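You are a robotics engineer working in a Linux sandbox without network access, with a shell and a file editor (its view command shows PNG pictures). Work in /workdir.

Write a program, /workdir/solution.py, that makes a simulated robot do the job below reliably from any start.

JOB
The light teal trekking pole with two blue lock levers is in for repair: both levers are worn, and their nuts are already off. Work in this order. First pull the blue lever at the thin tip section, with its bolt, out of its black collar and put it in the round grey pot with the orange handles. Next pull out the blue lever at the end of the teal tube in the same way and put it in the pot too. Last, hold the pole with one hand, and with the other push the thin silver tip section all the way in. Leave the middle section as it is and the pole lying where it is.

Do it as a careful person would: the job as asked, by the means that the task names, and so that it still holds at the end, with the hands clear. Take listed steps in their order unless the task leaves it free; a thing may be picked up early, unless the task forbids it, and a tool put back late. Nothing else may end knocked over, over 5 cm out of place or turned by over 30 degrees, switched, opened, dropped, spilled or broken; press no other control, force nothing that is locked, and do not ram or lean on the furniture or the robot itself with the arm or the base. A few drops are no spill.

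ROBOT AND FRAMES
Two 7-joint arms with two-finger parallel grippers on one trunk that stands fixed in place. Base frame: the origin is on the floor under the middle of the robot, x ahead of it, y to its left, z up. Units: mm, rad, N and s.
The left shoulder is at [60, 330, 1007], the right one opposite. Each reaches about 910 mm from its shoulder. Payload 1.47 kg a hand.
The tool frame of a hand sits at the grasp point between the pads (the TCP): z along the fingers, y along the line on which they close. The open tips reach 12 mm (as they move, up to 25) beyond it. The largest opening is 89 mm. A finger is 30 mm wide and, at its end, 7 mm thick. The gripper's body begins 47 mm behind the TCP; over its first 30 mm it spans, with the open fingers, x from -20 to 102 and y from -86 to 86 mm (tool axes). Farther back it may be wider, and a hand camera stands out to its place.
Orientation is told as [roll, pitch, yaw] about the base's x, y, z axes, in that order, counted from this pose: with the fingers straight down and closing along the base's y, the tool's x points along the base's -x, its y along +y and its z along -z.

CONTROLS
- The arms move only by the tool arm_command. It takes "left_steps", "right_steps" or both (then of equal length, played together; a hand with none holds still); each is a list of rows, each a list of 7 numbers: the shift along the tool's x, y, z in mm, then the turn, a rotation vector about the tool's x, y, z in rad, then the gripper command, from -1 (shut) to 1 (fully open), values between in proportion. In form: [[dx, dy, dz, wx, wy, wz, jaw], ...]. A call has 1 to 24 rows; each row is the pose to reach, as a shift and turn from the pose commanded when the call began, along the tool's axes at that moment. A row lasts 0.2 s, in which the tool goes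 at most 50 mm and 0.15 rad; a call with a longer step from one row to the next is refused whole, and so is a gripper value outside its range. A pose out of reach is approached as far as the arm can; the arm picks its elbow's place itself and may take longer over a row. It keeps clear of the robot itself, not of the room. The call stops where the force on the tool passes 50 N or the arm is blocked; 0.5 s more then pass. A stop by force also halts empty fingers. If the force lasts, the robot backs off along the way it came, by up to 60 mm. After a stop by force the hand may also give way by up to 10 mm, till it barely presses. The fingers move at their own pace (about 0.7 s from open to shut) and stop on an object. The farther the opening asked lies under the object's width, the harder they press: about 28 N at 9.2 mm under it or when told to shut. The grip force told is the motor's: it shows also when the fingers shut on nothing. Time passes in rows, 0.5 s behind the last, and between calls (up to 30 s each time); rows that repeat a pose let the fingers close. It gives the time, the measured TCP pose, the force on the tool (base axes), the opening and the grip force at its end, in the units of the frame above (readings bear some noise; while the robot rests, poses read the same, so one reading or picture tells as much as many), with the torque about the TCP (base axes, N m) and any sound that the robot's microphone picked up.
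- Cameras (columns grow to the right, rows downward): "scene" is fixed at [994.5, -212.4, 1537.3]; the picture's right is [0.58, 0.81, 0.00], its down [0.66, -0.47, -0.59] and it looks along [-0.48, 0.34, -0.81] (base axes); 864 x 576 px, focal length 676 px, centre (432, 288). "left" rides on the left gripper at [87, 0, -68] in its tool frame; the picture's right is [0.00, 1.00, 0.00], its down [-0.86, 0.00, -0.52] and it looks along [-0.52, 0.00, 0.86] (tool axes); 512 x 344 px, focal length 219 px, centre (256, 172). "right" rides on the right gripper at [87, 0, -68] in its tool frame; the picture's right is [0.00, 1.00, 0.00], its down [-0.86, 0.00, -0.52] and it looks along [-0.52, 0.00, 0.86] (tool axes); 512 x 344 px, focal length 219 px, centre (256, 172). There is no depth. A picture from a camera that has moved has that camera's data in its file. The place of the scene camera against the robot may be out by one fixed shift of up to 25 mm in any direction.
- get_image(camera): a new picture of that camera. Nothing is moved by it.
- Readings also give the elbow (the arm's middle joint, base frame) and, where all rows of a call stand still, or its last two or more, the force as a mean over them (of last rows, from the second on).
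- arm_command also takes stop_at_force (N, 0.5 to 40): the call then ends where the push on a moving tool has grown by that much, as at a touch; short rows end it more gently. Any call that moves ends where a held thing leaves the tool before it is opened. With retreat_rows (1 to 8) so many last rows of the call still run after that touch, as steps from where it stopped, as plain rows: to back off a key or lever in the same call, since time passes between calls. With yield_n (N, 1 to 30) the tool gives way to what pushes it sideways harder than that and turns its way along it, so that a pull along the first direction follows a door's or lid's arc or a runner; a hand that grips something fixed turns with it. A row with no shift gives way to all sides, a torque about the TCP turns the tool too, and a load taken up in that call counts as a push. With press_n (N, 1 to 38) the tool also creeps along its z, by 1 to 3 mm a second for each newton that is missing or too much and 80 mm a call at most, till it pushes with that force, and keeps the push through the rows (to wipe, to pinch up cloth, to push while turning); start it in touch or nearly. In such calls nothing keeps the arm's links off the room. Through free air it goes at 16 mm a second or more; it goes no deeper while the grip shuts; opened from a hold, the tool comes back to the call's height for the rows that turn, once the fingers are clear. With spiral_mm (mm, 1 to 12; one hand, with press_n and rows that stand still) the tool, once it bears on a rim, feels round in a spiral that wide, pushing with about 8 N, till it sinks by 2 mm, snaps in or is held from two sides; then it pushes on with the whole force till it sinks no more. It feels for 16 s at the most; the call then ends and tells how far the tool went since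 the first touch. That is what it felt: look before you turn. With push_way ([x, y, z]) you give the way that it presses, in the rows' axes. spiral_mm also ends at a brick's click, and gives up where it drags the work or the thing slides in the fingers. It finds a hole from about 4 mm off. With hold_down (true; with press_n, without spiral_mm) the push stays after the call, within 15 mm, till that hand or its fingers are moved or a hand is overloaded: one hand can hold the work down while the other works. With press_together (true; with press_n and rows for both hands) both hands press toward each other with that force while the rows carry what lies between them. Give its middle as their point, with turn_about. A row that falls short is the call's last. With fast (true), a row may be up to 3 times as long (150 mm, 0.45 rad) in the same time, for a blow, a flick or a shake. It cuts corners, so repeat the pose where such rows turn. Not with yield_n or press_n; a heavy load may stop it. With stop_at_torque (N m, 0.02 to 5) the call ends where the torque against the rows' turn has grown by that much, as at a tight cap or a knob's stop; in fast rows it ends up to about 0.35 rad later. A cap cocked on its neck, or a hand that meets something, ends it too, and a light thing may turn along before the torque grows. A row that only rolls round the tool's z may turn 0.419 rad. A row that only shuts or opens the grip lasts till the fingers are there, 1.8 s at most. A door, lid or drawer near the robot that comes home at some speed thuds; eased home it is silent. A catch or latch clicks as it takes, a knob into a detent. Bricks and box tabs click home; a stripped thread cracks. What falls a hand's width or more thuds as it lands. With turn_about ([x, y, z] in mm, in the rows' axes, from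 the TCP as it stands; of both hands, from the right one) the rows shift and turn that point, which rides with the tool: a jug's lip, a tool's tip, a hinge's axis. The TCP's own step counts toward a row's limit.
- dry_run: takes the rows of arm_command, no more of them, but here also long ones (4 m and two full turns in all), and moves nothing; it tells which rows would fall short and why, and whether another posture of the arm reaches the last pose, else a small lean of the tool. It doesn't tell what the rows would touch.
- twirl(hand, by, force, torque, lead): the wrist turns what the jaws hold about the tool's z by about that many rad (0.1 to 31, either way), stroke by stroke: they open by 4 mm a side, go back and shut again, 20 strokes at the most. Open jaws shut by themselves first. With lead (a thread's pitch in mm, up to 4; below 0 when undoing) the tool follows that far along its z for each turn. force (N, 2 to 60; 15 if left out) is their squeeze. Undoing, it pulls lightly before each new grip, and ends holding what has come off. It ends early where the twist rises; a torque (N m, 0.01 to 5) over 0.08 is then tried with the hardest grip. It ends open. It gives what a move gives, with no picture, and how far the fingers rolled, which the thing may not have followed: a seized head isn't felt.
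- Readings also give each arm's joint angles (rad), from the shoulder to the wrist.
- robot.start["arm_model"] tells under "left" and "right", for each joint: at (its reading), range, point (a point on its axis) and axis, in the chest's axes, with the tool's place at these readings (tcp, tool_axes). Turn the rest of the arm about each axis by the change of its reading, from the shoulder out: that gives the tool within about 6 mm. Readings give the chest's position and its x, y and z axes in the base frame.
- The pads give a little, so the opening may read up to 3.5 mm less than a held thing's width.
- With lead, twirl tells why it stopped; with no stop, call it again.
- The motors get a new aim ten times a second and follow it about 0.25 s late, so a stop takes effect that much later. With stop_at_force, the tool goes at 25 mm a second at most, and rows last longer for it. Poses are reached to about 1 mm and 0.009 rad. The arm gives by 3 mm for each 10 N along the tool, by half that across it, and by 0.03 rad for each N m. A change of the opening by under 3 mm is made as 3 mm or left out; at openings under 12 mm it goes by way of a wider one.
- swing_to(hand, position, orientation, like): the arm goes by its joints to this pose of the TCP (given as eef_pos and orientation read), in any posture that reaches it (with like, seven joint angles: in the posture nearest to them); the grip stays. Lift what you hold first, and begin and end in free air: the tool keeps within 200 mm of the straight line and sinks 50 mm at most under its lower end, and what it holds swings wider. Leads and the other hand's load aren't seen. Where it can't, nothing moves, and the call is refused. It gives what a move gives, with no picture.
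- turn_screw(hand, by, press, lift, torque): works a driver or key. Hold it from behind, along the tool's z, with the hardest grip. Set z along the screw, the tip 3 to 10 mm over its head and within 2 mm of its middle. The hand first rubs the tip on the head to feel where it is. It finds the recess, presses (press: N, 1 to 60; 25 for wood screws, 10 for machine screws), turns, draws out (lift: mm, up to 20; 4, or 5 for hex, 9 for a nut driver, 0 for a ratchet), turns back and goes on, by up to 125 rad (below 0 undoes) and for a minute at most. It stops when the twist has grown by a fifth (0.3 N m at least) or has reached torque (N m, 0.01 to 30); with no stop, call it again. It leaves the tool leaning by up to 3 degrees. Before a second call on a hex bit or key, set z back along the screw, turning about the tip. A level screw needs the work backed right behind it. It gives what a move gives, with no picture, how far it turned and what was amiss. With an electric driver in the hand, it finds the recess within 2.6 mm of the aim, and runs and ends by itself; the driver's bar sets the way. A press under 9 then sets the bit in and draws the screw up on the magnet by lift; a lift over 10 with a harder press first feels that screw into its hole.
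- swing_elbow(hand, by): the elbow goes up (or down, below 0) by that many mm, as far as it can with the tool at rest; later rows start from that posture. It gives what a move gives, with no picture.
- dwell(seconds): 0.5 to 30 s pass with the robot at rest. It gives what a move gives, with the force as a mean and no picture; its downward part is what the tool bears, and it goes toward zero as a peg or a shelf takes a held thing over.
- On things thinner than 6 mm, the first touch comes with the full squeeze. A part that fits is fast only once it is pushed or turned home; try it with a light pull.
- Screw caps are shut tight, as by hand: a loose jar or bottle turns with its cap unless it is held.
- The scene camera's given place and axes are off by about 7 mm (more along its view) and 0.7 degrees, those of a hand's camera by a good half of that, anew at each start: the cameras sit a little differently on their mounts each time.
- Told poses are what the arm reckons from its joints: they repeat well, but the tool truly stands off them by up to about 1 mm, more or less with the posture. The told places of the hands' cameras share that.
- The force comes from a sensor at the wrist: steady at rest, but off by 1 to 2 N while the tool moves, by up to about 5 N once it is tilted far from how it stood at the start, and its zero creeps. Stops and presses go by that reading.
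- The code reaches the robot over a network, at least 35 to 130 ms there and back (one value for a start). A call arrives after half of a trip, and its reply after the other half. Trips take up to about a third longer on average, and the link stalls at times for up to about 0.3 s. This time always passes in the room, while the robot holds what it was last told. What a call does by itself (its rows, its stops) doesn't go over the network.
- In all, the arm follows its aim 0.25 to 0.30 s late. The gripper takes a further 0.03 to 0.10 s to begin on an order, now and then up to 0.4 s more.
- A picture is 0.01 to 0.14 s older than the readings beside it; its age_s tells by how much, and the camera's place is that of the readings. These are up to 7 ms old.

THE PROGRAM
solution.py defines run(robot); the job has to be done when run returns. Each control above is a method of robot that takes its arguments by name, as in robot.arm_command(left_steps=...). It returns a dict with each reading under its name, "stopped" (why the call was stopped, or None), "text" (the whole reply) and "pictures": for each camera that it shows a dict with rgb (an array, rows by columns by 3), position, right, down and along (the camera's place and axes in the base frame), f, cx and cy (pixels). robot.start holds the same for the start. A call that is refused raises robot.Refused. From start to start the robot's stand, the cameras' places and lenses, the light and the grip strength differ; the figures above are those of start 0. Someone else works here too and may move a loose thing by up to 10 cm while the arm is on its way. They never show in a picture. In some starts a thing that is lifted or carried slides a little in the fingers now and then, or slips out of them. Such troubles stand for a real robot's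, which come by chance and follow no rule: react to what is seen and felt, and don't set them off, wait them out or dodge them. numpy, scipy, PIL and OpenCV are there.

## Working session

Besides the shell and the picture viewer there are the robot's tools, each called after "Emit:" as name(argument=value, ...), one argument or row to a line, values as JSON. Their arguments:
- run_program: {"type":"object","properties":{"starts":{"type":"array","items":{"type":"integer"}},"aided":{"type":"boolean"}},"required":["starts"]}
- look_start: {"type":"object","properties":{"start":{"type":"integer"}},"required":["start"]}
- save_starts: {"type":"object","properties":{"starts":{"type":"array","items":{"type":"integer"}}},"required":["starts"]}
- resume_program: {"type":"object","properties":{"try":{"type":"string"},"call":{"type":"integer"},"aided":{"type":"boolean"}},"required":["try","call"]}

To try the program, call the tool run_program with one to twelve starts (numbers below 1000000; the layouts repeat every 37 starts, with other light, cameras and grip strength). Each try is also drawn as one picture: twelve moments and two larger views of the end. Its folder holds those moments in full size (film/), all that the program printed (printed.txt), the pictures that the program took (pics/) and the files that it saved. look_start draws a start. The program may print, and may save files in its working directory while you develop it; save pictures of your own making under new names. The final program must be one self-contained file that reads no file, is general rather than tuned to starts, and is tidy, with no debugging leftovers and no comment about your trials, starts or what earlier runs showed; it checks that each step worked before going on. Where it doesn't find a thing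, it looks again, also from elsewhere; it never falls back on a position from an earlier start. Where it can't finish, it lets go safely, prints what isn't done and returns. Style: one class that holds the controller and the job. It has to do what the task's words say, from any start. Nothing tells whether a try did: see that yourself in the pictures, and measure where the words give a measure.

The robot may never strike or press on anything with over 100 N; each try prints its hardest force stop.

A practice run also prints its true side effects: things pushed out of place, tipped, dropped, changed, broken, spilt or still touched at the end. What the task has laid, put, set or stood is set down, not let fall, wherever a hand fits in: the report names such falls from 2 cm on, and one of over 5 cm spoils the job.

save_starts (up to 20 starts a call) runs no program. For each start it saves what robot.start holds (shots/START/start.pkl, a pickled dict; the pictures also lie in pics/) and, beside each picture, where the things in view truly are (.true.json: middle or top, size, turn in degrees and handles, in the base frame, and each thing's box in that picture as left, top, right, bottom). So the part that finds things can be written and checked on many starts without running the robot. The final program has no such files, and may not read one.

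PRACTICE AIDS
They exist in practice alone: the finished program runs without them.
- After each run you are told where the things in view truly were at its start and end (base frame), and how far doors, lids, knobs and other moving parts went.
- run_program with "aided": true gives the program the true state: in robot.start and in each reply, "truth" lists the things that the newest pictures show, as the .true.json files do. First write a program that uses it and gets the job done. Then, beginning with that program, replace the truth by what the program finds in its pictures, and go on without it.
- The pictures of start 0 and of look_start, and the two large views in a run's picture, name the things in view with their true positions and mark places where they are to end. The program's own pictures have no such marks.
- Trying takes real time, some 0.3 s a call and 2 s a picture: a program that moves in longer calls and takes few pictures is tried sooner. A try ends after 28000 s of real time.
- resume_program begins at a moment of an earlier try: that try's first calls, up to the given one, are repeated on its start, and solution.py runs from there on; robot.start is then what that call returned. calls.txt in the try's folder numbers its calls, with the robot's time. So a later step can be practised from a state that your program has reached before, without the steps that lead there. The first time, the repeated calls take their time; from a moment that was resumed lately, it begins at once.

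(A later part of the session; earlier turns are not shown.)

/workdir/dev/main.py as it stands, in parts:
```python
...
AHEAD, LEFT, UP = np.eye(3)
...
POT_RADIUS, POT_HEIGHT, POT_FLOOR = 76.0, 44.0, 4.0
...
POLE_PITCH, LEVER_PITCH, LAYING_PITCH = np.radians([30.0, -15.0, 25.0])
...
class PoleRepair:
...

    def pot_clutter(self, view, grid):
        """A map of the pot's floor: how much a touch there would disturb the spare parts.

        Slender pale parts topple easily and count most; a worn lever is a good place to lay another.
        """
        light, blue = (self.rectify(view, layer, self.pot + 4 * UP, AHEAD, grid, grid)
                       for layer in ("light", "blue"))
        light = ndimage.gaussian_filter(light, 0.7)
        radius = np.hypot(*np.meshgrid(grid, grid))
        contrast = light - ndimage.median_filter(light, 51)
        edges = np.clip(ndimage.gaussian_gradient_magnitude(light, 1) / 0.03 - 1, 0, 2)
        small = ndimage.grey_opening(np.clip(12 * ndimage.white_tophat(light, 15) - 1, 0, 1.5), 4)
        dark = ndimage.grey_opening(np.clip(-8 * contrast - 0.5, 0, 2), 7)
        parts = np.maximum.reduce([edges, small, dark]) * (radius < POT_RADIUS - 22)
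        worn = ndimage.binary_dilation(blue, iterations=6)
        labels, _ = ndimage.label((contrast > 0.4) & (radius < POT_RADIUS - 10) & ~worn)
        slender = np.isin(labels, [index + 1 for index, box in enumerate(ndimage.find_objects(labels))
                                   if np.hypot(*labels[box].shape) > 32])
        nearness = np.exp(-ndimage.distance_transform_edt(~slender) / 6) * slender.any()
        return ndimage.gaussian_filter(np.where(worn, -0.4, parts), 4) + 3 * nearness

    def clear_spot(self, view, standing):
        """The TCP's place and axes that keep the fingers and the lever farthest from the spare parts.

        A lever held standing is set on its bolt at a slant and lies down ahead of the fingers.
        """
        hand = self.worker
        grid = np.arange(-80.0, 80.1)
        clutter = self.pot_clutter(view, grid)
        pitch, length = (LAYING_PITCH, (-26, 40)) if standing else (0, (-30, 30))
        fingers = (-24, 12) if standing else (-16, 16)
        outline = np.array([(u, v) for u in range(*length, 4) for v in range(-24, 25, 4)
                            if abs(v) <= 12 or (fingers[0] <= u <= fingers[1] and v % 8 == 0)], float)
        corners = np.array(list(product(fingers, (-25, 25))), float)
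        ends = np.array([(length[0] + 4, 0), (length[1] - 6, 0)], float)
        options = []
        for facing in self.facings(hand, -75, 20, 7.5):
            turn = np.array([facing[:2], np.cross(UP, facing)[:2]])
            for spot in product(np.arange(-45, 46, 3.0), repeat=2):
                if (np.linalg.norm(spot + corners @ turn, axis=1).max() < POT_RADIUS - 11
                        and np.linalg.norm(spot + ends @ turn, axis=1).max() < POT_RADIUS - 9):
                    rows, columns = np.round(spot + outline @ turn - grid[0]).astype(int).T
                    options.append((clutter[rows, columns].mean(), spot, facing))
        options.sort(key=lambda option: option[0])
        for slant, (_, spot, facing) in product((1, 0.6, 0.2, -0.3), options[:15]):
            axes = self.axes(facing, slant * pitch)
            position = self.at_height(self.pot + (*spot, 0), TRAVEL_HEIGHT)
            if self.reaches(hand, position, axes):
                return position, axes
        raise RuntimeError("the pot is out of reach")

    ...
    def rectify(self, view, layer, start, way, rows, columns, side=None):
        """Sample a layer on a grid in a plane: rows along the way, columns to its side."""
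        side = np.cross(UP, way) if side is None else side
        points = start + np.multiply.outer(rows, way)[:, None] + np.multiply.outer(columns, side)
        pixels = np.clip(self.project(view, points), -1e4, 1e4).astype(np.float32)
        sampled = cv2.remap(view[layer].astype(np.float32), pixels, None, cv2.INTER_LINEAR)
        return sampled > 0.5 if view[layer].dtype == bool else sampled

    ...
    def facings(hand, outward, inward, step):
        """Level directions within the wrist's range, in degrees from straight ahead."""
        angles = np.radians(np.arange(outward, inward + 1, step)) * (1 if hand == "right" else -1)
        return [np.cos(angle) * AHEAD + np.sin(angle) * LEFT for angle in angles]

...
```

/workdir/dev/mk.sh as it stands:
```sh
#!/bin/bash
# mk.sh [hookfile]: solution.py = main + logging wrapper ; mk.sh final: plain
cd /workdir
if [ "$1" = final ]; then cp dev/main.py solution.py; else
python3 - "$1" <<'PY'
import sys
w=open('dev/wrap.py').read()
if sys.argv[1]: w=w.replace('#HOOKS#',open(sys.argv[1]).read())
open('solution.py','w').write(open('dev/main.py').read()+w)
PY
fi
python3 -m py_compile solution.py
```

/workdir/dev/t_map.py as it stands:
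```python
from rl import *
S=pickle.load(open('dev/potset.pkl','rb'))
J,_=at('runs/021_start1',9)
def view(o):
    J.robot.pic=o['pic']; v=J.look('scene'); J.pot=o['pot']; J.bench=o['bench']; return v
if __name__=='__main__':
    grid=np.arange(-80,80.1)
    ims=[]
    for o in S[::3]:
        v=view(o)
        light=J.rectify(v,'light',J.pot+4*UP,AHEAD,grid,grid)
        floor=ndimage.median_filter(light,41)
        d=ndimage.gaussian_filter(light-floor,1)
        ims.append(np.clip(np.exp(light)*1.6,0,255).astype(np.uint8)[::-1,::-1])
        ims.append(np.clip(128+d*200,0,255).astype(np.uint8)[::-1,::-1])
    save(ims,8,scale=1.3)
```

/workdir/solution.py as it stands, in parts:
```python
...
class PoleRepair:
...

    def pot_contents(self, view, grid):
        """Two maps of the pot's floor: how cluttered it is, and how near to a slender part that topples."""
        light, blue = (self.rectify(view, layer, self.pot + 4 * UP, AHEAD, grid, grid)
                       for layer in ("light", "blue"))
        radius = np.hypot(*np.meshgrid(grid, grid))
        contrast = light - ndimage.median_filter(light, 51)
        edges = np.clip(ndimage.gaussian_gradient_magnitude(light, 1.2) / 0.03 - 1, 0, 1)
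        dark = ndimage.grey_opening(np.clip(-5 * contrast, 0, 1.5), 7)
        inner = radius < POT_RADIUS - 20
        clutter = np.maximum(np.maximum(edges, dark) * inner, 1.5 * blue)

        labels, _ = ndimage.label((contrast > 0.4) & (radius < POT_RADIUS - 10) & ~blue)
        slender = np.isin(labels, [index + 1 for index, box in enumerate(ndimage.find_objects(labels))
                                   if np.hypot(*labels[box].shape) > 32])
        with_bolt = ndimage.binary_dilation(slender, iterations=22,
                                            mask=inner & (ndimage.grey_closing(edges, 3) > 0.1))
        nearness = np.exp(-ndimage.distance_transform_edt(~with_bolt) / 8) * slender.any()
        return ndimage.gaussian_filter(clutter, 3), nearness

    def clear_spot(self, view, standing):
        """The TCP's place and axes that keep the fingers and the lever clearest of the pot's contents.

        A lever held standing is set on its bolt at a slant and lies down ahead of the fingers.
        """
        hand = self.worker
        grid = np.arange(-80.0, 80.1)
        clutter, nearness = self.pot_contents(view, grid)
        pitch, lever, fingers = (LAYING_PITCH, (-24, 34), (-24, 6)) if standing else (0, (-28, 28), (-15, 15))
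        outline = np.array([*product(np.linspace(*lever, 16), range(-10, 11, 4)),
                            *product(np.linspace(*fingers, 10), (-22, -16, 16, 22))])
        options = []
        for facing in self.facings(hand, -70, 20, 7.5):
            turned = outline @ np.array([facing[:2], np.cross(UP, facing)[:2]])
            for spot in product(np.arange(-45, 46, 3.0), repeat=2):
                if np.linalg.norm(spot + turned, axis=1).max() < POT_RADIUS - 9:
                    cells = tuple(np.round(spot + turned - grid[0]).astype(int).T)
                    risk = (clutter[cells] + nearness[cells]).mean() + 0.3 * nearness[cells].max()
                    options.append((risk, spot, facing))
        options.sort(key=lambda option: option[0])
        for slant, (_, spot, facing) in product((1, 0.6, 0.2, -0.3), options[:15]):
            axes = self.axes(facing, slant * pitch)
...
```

```bash
cd /workdir && cat > dev/t_search.py <<'E'
from t_map import *
from multiprocessing import Pool
TRUE=np.array([(525,31),(525,-69),(575,-19),(475,-19),(525,-19)],float)
WH=np.array([(-18+9*t,-60+31*t) for t in np.linspace(0,1,20)]+[(-9+5*np.cos(a),-29+5*np.sin(a)) for a in np.arange(0,6.3,.5)]+[(-9+2*t,-24+18*t) for t in np.linspace(0,1,10)])
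CO=np.array([(x,y) for x in np.linspace(27,48,11) for y in np.linspace(-4,33,11)]+[(x,y) for x in np.linspace(15,27,5) for y in np.linspace(-3,17,5)])
LEV=np.array([(u,v) for u in np.arange(-23,32,2) for v in range(-10,11,2) if u>-8 or abs(v)<3]); FIN=np.array(list(product(np.arange(-24,7,3),(-21,-13,13,21))))
grid=np.arange(-80.,80.1); radius=np.hypot(*np.meshgrid(grid,grid))
length,fingers=(-26,40),(-24,12)
outline=np.array([(u,v) for u in range(*length,4) for v in range(-24,25,4) if abs(v)<=12 or (fingers[0]<=u<=fingers[1] and v%8==0)],float)
landing=(outline[:,0]>-8)&(abs(outline[:,1])<=12)
corners=np.array(list(product(fingers,(-25,25))),float); ends=np.array([(length[0]+4,0),(length[1]-6,0)],float)
OP=[];C=[]
for a in np.arange(-75,21,7.5):
    f=np.array([np.cos(np.radians(a)),np.sin(np.radians(a))]); turn=np.array([f,[-f[1],f[0]]])
    for spot in product(np.arange(-45,46,3.),repeat=2):
        if np.linalg.norm(spot+corners@turn,axis=1).max()<65 and np.linalg.norm(spot+ends@turn,axis=1).max()<67:
            OP.append((*spot,a)); C.append(np.round(spot+outline@turn+80).astype(int))
OP=np.array(OP);C=np.array(C)
def feats(o):
    v=view(o); light,blue=(J.rectify(v,l,J.pot+4*UP,AHEAD,grid,grid) for l in('light','blue'))
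    light=ndimage.gaussian_filter(light,.7); contrast=light-ndimage.median_filter(light,51); inner=radius<56
    g=ndimage.gaussian_gradient_magnitude(light,1)
    edges=np.clip(g/.03-1,0,2)
    small=ndimage.grey_opening(np.clip(12*ndimage.white_tophat(light,15)-1,0,1.5),4)
    dark=ndimage.grey_opening(np.clip(-8*contrast-.5,0,2),7)
    worn=ndimage.binary_dilation(blue,iterations=6)
    labels,_=ndimage.label((contrast>.4)&(radius<66)&~worn)
    sl=np.isin(labels,[i+1 for i,b in enumerate(ndimage.find_objects(labels)) if np.hypot(*labels[b].shape)>32])
    sb=ndimage.binary_dilation(sl,iterations=22,mask=inner&(ndimage.grey_closing(g,3)>.033))
    bl=lambda m: ndimage.gaussian_filter(m*inner*~worn,4)
    M=dict(edges=bl(edges),es=bl(np.maximum(edges,small)),esd=bl(np.maximum.reduce([edges,small,dark])),sd=bl(np.maximum(small,dark)),worn=ndimage.gaussian_filter(worn*1.,4))
    for t in (6,12):
        M['sl%d'%t]=np.exp(-ndimage.distance_transform_edt(~sl)/t); M['sb%d'%t]=np.exp(-ndimage.distance_transform_edt(~sb)/t)
    R={}
    for k,m in M.items():
        x=m[C[...,0],C[...,1]]; R[k]=x.mean(1); R[k+'L']=x[:,landing].mean(1)
    tp=TRUE[np.linalg.norm(TRUE-J.pot[:2],axis=1).argmin()]
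    R['off']=J.pot[:2]-tp
    return R
F1=[o for o in S if o['first']]
F2=[o for o in S if not o['first'] and not (o['run'].startswith('runs/022') and int(o['i'])<55) and '5003' not in o['run'] and '012_' not in o['run']]
F2=[o for k,o in enumerate(F2) if k==0 or F2[k-1]['run']!=o['run']]
p=Pool(8); R1=p.map(feats,F1); R2=p.map(feats,F2)
P1=(OP[:,0]>15)&(OP[:,1]<-12)&(OP[:,2]>-25)
def clear(op,off):
    a=np.radians(op[2]); turn=np.array([[np.cos(a),np.sin(a)],[-np.sin(a),np.cos(a)]]); P=[op[:2]+off+q@turn for q in(LEV,FIN)]
    return [np.linalg.norm(p[:,None]-q,axis=2).min() for p,q in ((P[0],WH),(P[1],WH[:-10]),(P[0],CO),(P[1],CO))]
res=[]
for base,wl,near,wn,ww in product(('edges','es','esd','sd'),(0,1,2),('sl6','sl12','sb6L','sb12L','sl12L'),(0,1,2),(.4,)):
    if wn==0 and near!='sl6': continue
    m=[];cl=[]
    for R in R1+R2:
        c=(R[base]+wl*R[base+'L'])/(1+wl)+wn*R[near]-ww*R['worn']
        m.append(c[~P1].min()-c[P1].min()); cl.append(clear(OP[P1][c[P1].argmin()],R['off']))
    m=np.array(m);cl=np.array(cl);n=len(R1)
    res.append((np.percentile(m,5),base,wl,near,wn,'miss %d/%d min %.2f/%.2f'%((m[:n]<0).sum(),(m[n:]<0).sum(),m[:n].min(),m[n:].min()),np.median(cl,0).round(),cl.min(0).round()))
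print(len(R1),len(R2))
for r in sorted(res,key=lambda r:-r[0])[:14]: print('%.3f'%r[0],*r[1:])
for r in res:
    if r[1]=='edges' and r[4]==0: print('%.3f'%r[0],*r[1:])
E
python3 dev/t_search.py
```

```text
31 27
0.050 es 0 sl12L 2 miss 0/0 min 0.06/0.01 [ 7. 10. 11.  1.] [1. 3. 1. 0.]
0.047 esd 0 sl12L 2 miss 0/0 min 0.06/0.02 [ 7. 10. 11.  1.] [1. 3. 1. 0.]
0.046 esd 0 sl12L 1 miss 0/0 min 0.05/0.03 [ 7.  9. 11.  1.] [1. 1. 1. 0.]
0.046 es 0 sl12L 1 miss 0/0 min 0.05/0.02 [ 7. 10. 12.  1.] [1. 1. 1. 0.]
0.045 esd 0 sb6L 2 miss 0/0 min 0.05/0.02 [ 7.  9. 11.  2.] [1. 1. 1. 0.]
0.044 es 0 sb6L 2 miss 0/0 min 0.05/0.02 [ 7.  9. 12.  2.] [1. 1. 1. 0.]
0.044 esd 0 sb6L 1 miss 0/0 min 0.05/0.02 [ 5.  9. 12.  2.] [1. 1. 2. 0.]
0.044 es 0 sb12L 1 miss 0/0 min 0.05/0.02 [ 7. 10. 11.  1.] [1. 3. 1. 0.]
0.044 edges 0 sb6L 2 miss 0/0 min 0.04/0.00 [ 7.  9. 12.  2.] [2. 1. 1. 0.]
0.043 es 0 sb6L 1 miss 0/0 min 0.04/0.02 [ 6.  9. 12.  2.] [1. 1. 1. 0.]
0.041 esd 0 sb12L 1 miss 0/0 min 0.05/0.03 [ 7. 10. 11.  1.] [1. 3. 1. 0.]
0.041 edges 0 sb6L 1 miss 0/0 min 0.04/0.02 [ 6.  9. 11.  2.] [2. 1. 1. 0.]
0.039 es 0 sl6 0 miss 0/1 min 0.04/-0.07 [ 5.  9. 12.  3.] [1. 1. 1. 0.]
0.038 edges 0 sb12L 1 miss 0/1 min 0.03/-0.00 [ 7. 10. 11.  1.] [1. 5. 1. 0.]
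0.017 edges 0 sl6 0 miss 0/1 min 0.02/-0.11 [ 5.  9. 12.  3.] [1. 1. 1. 0.]
0.021 edges 1 sl6 0 miss 0/1 min 0.02/-0.13 [ 5. 10. 14.  3.] [1. 1. 2. 0.]
0.012 edges 2 sl6 0 miss 0/2 min 0.01/-0.14 [ 5.  9. 14.  3.] [1. 1. 2. 0.]
```

```bash
cd /workdir && python3 - <<'E'
s=open('dev/main.py').read()
a=s.index('    def pot_clutter(self, view, grid):')
b=s.index('        options.sort(key=lambda option: option[0])')
new='''    def pot_contents(self, view, grid):
        """Two maps of the pot's floor: its clutter of spare parts, and the nearness of slender ones that topple.

        A worn lever counts as a good place to lay the other.
        """
        light, blue = (self.rectify(view, layer, self.pot + 4 * UP, AHEAD, grid, grid)
                       for layer in ("light", "blue"))
        light = ndimage.gaussian_filter(light, 0.7)
        radius = np.hypot(*np.meshgrid(grid, grid))
        worn = ndimage.binary_dilation(blue, iterations=6)
        edges = np.clip(ndimage.gaussian_gradient_magnitude(light, 1) / 0.03 - 1, 0, 2)
        small = ndimage.grey_opening(np.clip(12 * ndimage.white_tophat(light, 15) - 1, 0, 1.5), 4)
        clutter = np.where(worn, -0.4, np.maximum(edges, small) * (radius < POT_RADIUS - 20))
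        pale = (light - ndimage.median_filter(light, 51) > 0.4) & (radius < POT_RADIUS - 10) & ~worn
        labels, _ = ndimage.label(pale)
        slender = np.isin(labels, [index + 1 for index, box in enumerate(ndimage.find_objects(labels))
                                   if np.hypot(*pale[box].shape) > 32])
        nearness = np.exp(-ndimage.distance_transform_edt(~slender) / 12) * slender.any()
        return ndimage.gaussian_filter(clutter, 4), nearness

    def clear_spot(self, view, standing):
        """The TCP's place and axes that keep the fingers and the lever farthest from the spare parts.

        A lever held standing is set on its bolt at a slant and lies down ahead of the fingers.
        """
        hand = self.worker
        grid = np.arange(-80.0, 80.1)
        clutter, nearness = self.pot_contents(view, grid)
        pitch, length = (LAYING_PITCH, (-26, 40)) if standing else (0, (-30, 30))
        fingers = (-24, 12) if standing else (-16, 16)
        outline = np.array([(u, v) for u in range(*length, 4) for v in range(-24, 25, 4)
                            if abs(v) <= 12 or (fingers[0] <= u <= fingers[1] and v % 8 == 0)], float)
        landing = (outline[:, 0] > (-8 if standing else length[0])) & (abs(outline[:, 1]) <= 12)
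        corners = np.array(list(product(fingers, (-25, 25))), float)
        ends = np.array([(length[0] + 4, 0), (length[1] - 6, 0)], float)
        options = []
        for facing in self.facings(hand, -75, 20, 7.5):
            turn = np.array([facing[:2], np.cross(UP, facing)[:2]])
            for spot in product(np.arange(-45, 46, 3.0), repeat=2):
                if (np.linalg.norm(spot + corners @ turn, axis=1).max() < POT_RADIUS - 11
                        and np.linalg.norm(spot + ends @ turn, axis=1).max() < POT_RADIUS - 9):
                    cells = tuple(np.round(spot + outline @ turn - grid[0]).astype(int).T)
                    options.append((clutter[cells].mean() + 1.5 * nearness[cells][landing].mean(), spot, facing))
'''
open('dev/main.py','w').write(s[:a]+new+s[b:])
E
python3 dev/t_spot3.py; dev/mk.sh
```

```text
25,-25 f0 p25 w6/9 c11/0 m10 | 27,-25 f0 p25 w8/10 c11/0 m13 | 22,-24 f-15 p25 w7/0 c10/1 m11 | 23,-24 f-15 p25 w8/1 c9/0 m12 | 22,-26 f-15 p25 w6/1 c12/1 m13 | 24,-25 f0 p25 w5/8 c11/0 m7 | 23,-25 f-15 p25 w7/1 c10/1 m13 | 26,-26 f0 p25 w7/10 c12/1 m15 | 24,-25 f0 p15 w5/8 c11/0 m13 | 23,-28 f7 p25 w4/7 c11/3 m17 | 23,-25 f-15 p25 w7/1 c11/0 m13 | 20,-26 f-15 p25 w5/0 c11/0 m7 | 20,-24 f-15 p25 w6/1 c10/0 m9 | 26,-27 f0 p15 w7/11 c13/2 m17 | 26,-26 f0 p15 w7/10 c12/1 m12 | 22,-28 f7 p25 w3/7 c10/2 m15 | 25,-25 f7 p25 w6/10 c8/0 m6 | 20,-26 f-15 p25 w5/0 c11/0 m7 | 23,-26 f-15 p25 w6/2 c12/0 m13 | 28,-23 f7 p25 w9/13 c6/1 m18 | 26,-24 f0 p15 w7/9 c10/0 m13 | 28,-29 f7 p25 w9/10 c12/4 m6 | 25,-25 f7 p25 w7/11 c7/0 m14 | 30,-23 f0 p25 w12/12 c9/1 m14 | 23,-31 f7 p25 w4/4 c14/6 m14 | 26,-25 f7 p15 w7/11 c8/0 m12 | 31,-17 f7 p25 w14/14 c1/0 m11 | 21,-30 f0 p25 w2/8 c16/5 m20 | 26,-25 f0 p25 w7/9 c11/0 m11 | 27,-20 f0 p25 w10/8 c6/0 m11 | 26,-25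 f0 p15 w7/9 c11/0 m14 

19,-30 f-15 p25 w1/3 c16/4 m21 | 20,-30 f-15 p25 w2/2 c15/3 m15 | 19,-32 f-15 p25 w1/4 c18/6 m5 | 20,-29 f-15 p25 w2/2 c15/3 m8 | 20,-31 f-15 p25 w2/4 c16/4 m19 | 28,-27 f15 p25 w9/8 c7/2 m27 | -10,31 f-75 p25 w6/47 c7/14 m0 | 29,-22 f7 p25 w10/13 c6/0 m7 | 21,-31 f-15 p25 w3/5 c17/5 m14 | 22,-27 f-15 p25 w5/1 c13/1 m16 | 25,-24 f0 p15 w6/8 c10/0 m24 | 28,-24 f7 p15 w9/13 c7/1 m32 | 26,-26 f-23 p25 w11/3 c10/0 m7 | 25,-25 f7 p25 w7/11 c8/0 m24 | 26,-26 f0 p25 w7/10 c12/1 m5 | 23,-27 f-15 p25 w6/2 c13/0 m27 | 27,-26 f0 p15 w9/11 c12/1 m26 | 28,-23 f7 p25 w9/13 c6/1 m13 | 24,-25 f-23 p25 w11/1 c10/0 m5 | -21,19 f-53 p25 w0/35 c9/19 m0 | 28,-24 f15 p25 w10/10 c4/0 m21 | 30,-23 f0 p25 w11/12 c9/0 m5 | 25,-31 f7 p25 w6/6 c14/5 m21 | 32,-20 f15 p15 w14/16 c1/0 m22 | 32,-17 f7 p25 w15/15 c1/0 m11 | 19,-31 f0 p25 w0/6 c17/6 m24 | 22,-32 f-15 p25 w3/6 c18/5 m8 | 28,-20 f15 p25 w10/13 c1/0 m26 | 23,-26 f-15 p25 w6/2 c12/0 m7 
```

```bash
cd /workdir && python3 - <<'E'
t=open('dev/t_search.py').read()
a=t.index("res=[]")
t=t[:a].replace("np.arange(-24,7,3)","np.arange(-9,7,3)")+'''
for wn,w6,ww in product((1.5,3),(0,.3,.6,1),(.4,.8)):
    m=[];cl=[];xs=[]
    for R in R1+R2:
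        c=R['es']+wn*R['sl12L']+w6*R['sl6']-ww*R['worn']
        m.append(c[~P1].min()-c[P1].min()); op=OP[P1][c[P1].argmin()]; cl.append(clear(op,R['off'])); xs.append(op)
    m=np.array(m);cl=np.array(cl);n=len(R1)
    print(wn,w6,ww,'min %.2f/%.2f'%(m[:n].min(),m[n:].min()),np.median(cl,0).round(),np.percentile(cl,10,axis=0).round(),cl.min(0).round(),np.mean(xs,0))
'''
open('dev/t_search2.py','w').write(t)
E
python3 dev/t_search2.py
```

```text
1.5 0 0.4 min 0.05/0.03 [ 7. 23. 11.  1.] [ 4. 19.  6.  0.] [ 1. 16.  1.  0.] [ 26.2 -24.8   1.8]
1.5 0 0.8 min 0.05/-0.09 [ 7. 23. 12.  1.] [ 4. 20.  6.  0.] [ 2. 16.  1.  0.] [ 26.4 -24.6   1.8]
1.5 0.3 0.4 min 0.05/0.03 [ 7. 23. 11.  1.] [ 5. 20.  6.  0.] [ 1. 16.  1.  0.] [ 26.6 -24.4   2.1]
1.5 0.3 0.8 min 0.05/-0.09 [ 7. 23. 11.  1.] [ 5. 20.  6.  0.] [ 2. 16.  0.  0.] [ 26.8 -24.2   2.1]
1.5 0.6 0.4 min 0.05/0.02 [ 7. 23. 11.  1.] [ 5. 20.  6.  0.] [ 1. 16.  1.  0.] [ 26.7 -24.3   2.1]
1.5 0.6 0.8 min 0.05/-0.09 [ 7. 23. 11.  1.] [ 5. 20.  6.  0.] [ 2. 16.  0.  0.] [ 26.9 -24.1   1.9]
1.5 1 0.4 min 0.04/-0.00 [ 8. 24. 11.  1.] [ 5. 20.  5.  0.] [ 1. 17.  1.  0.] [ 27.2 -23.8   3.2]
1.5 1 0.8 min 0.04/-0.09 [ 8. 24. 11.  1.] [ 5. 20.  5.  0.] [ 3. 18.  0.  0.] [ 27.4 -23.6   2.6]
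3 0 0.4 min 0.03/-0.03 [ 8. 24. 11.  1.] [ 5. 19.  6.  0.] [ 1. 18.  1.  0.] [ 27.1 -23.9   2.2]
3 0 0.8 min 0.03/-0.02 [ 8. 24. 11.  1.] [ 5. 20.  5.  0.] [ 1. 17.  0.  0.] [ 27.3 -23.7   2.2]
3 0.3 0.4 min 0.03/-0.03 [ 8. 24. 11.  1.] [ 5. 19.  5.  0.] [ 1. 18.  0.  0.] [ 27.4 -23.6   2.6]
3 0.3 0.8 min 0.03/-0.03 [ 8. 24. 11.  1.] [ 5. 20.  5.  0.] [ 3. 18.  0.  0.] [ 27.5 -23.5   2.5]
3 0.6 0.4 min 0.02/-0.04 [ 8. 24. 10.  1.] [ 5. 19.  5.  0.] [ 1. 18.  0.  0.] [ 27.5 -23.5   2.7]
3 0.6 0.8 min 0.02/-0.03 [ 8. 24. 11.  1.] [ 5. 20.  5.  0.] [ 3. 18.  0.  0.] [ 27.6 -23.4   2.7]
3 1 0.4 min 0.01/-0.07 [ 9. 24. 10.  1.] [ 5. 20.  5.  0.] [ 1. 18.  0.  0.] [ 27.8 -23.2   3.2]
3 1 0.8 min 0.01/-0.04 [ 9. 24. 10.  1.] [ 5. 20.  5.  0.] [ 3. 18.  0.  0.] [ 27.8 -23.2   3.4]
```

```bash
cd /workdir && dev/mk.sh final && cmp solution.py dev/main.py && awk 'length>116' solution.py
```

```text
(no output)
```

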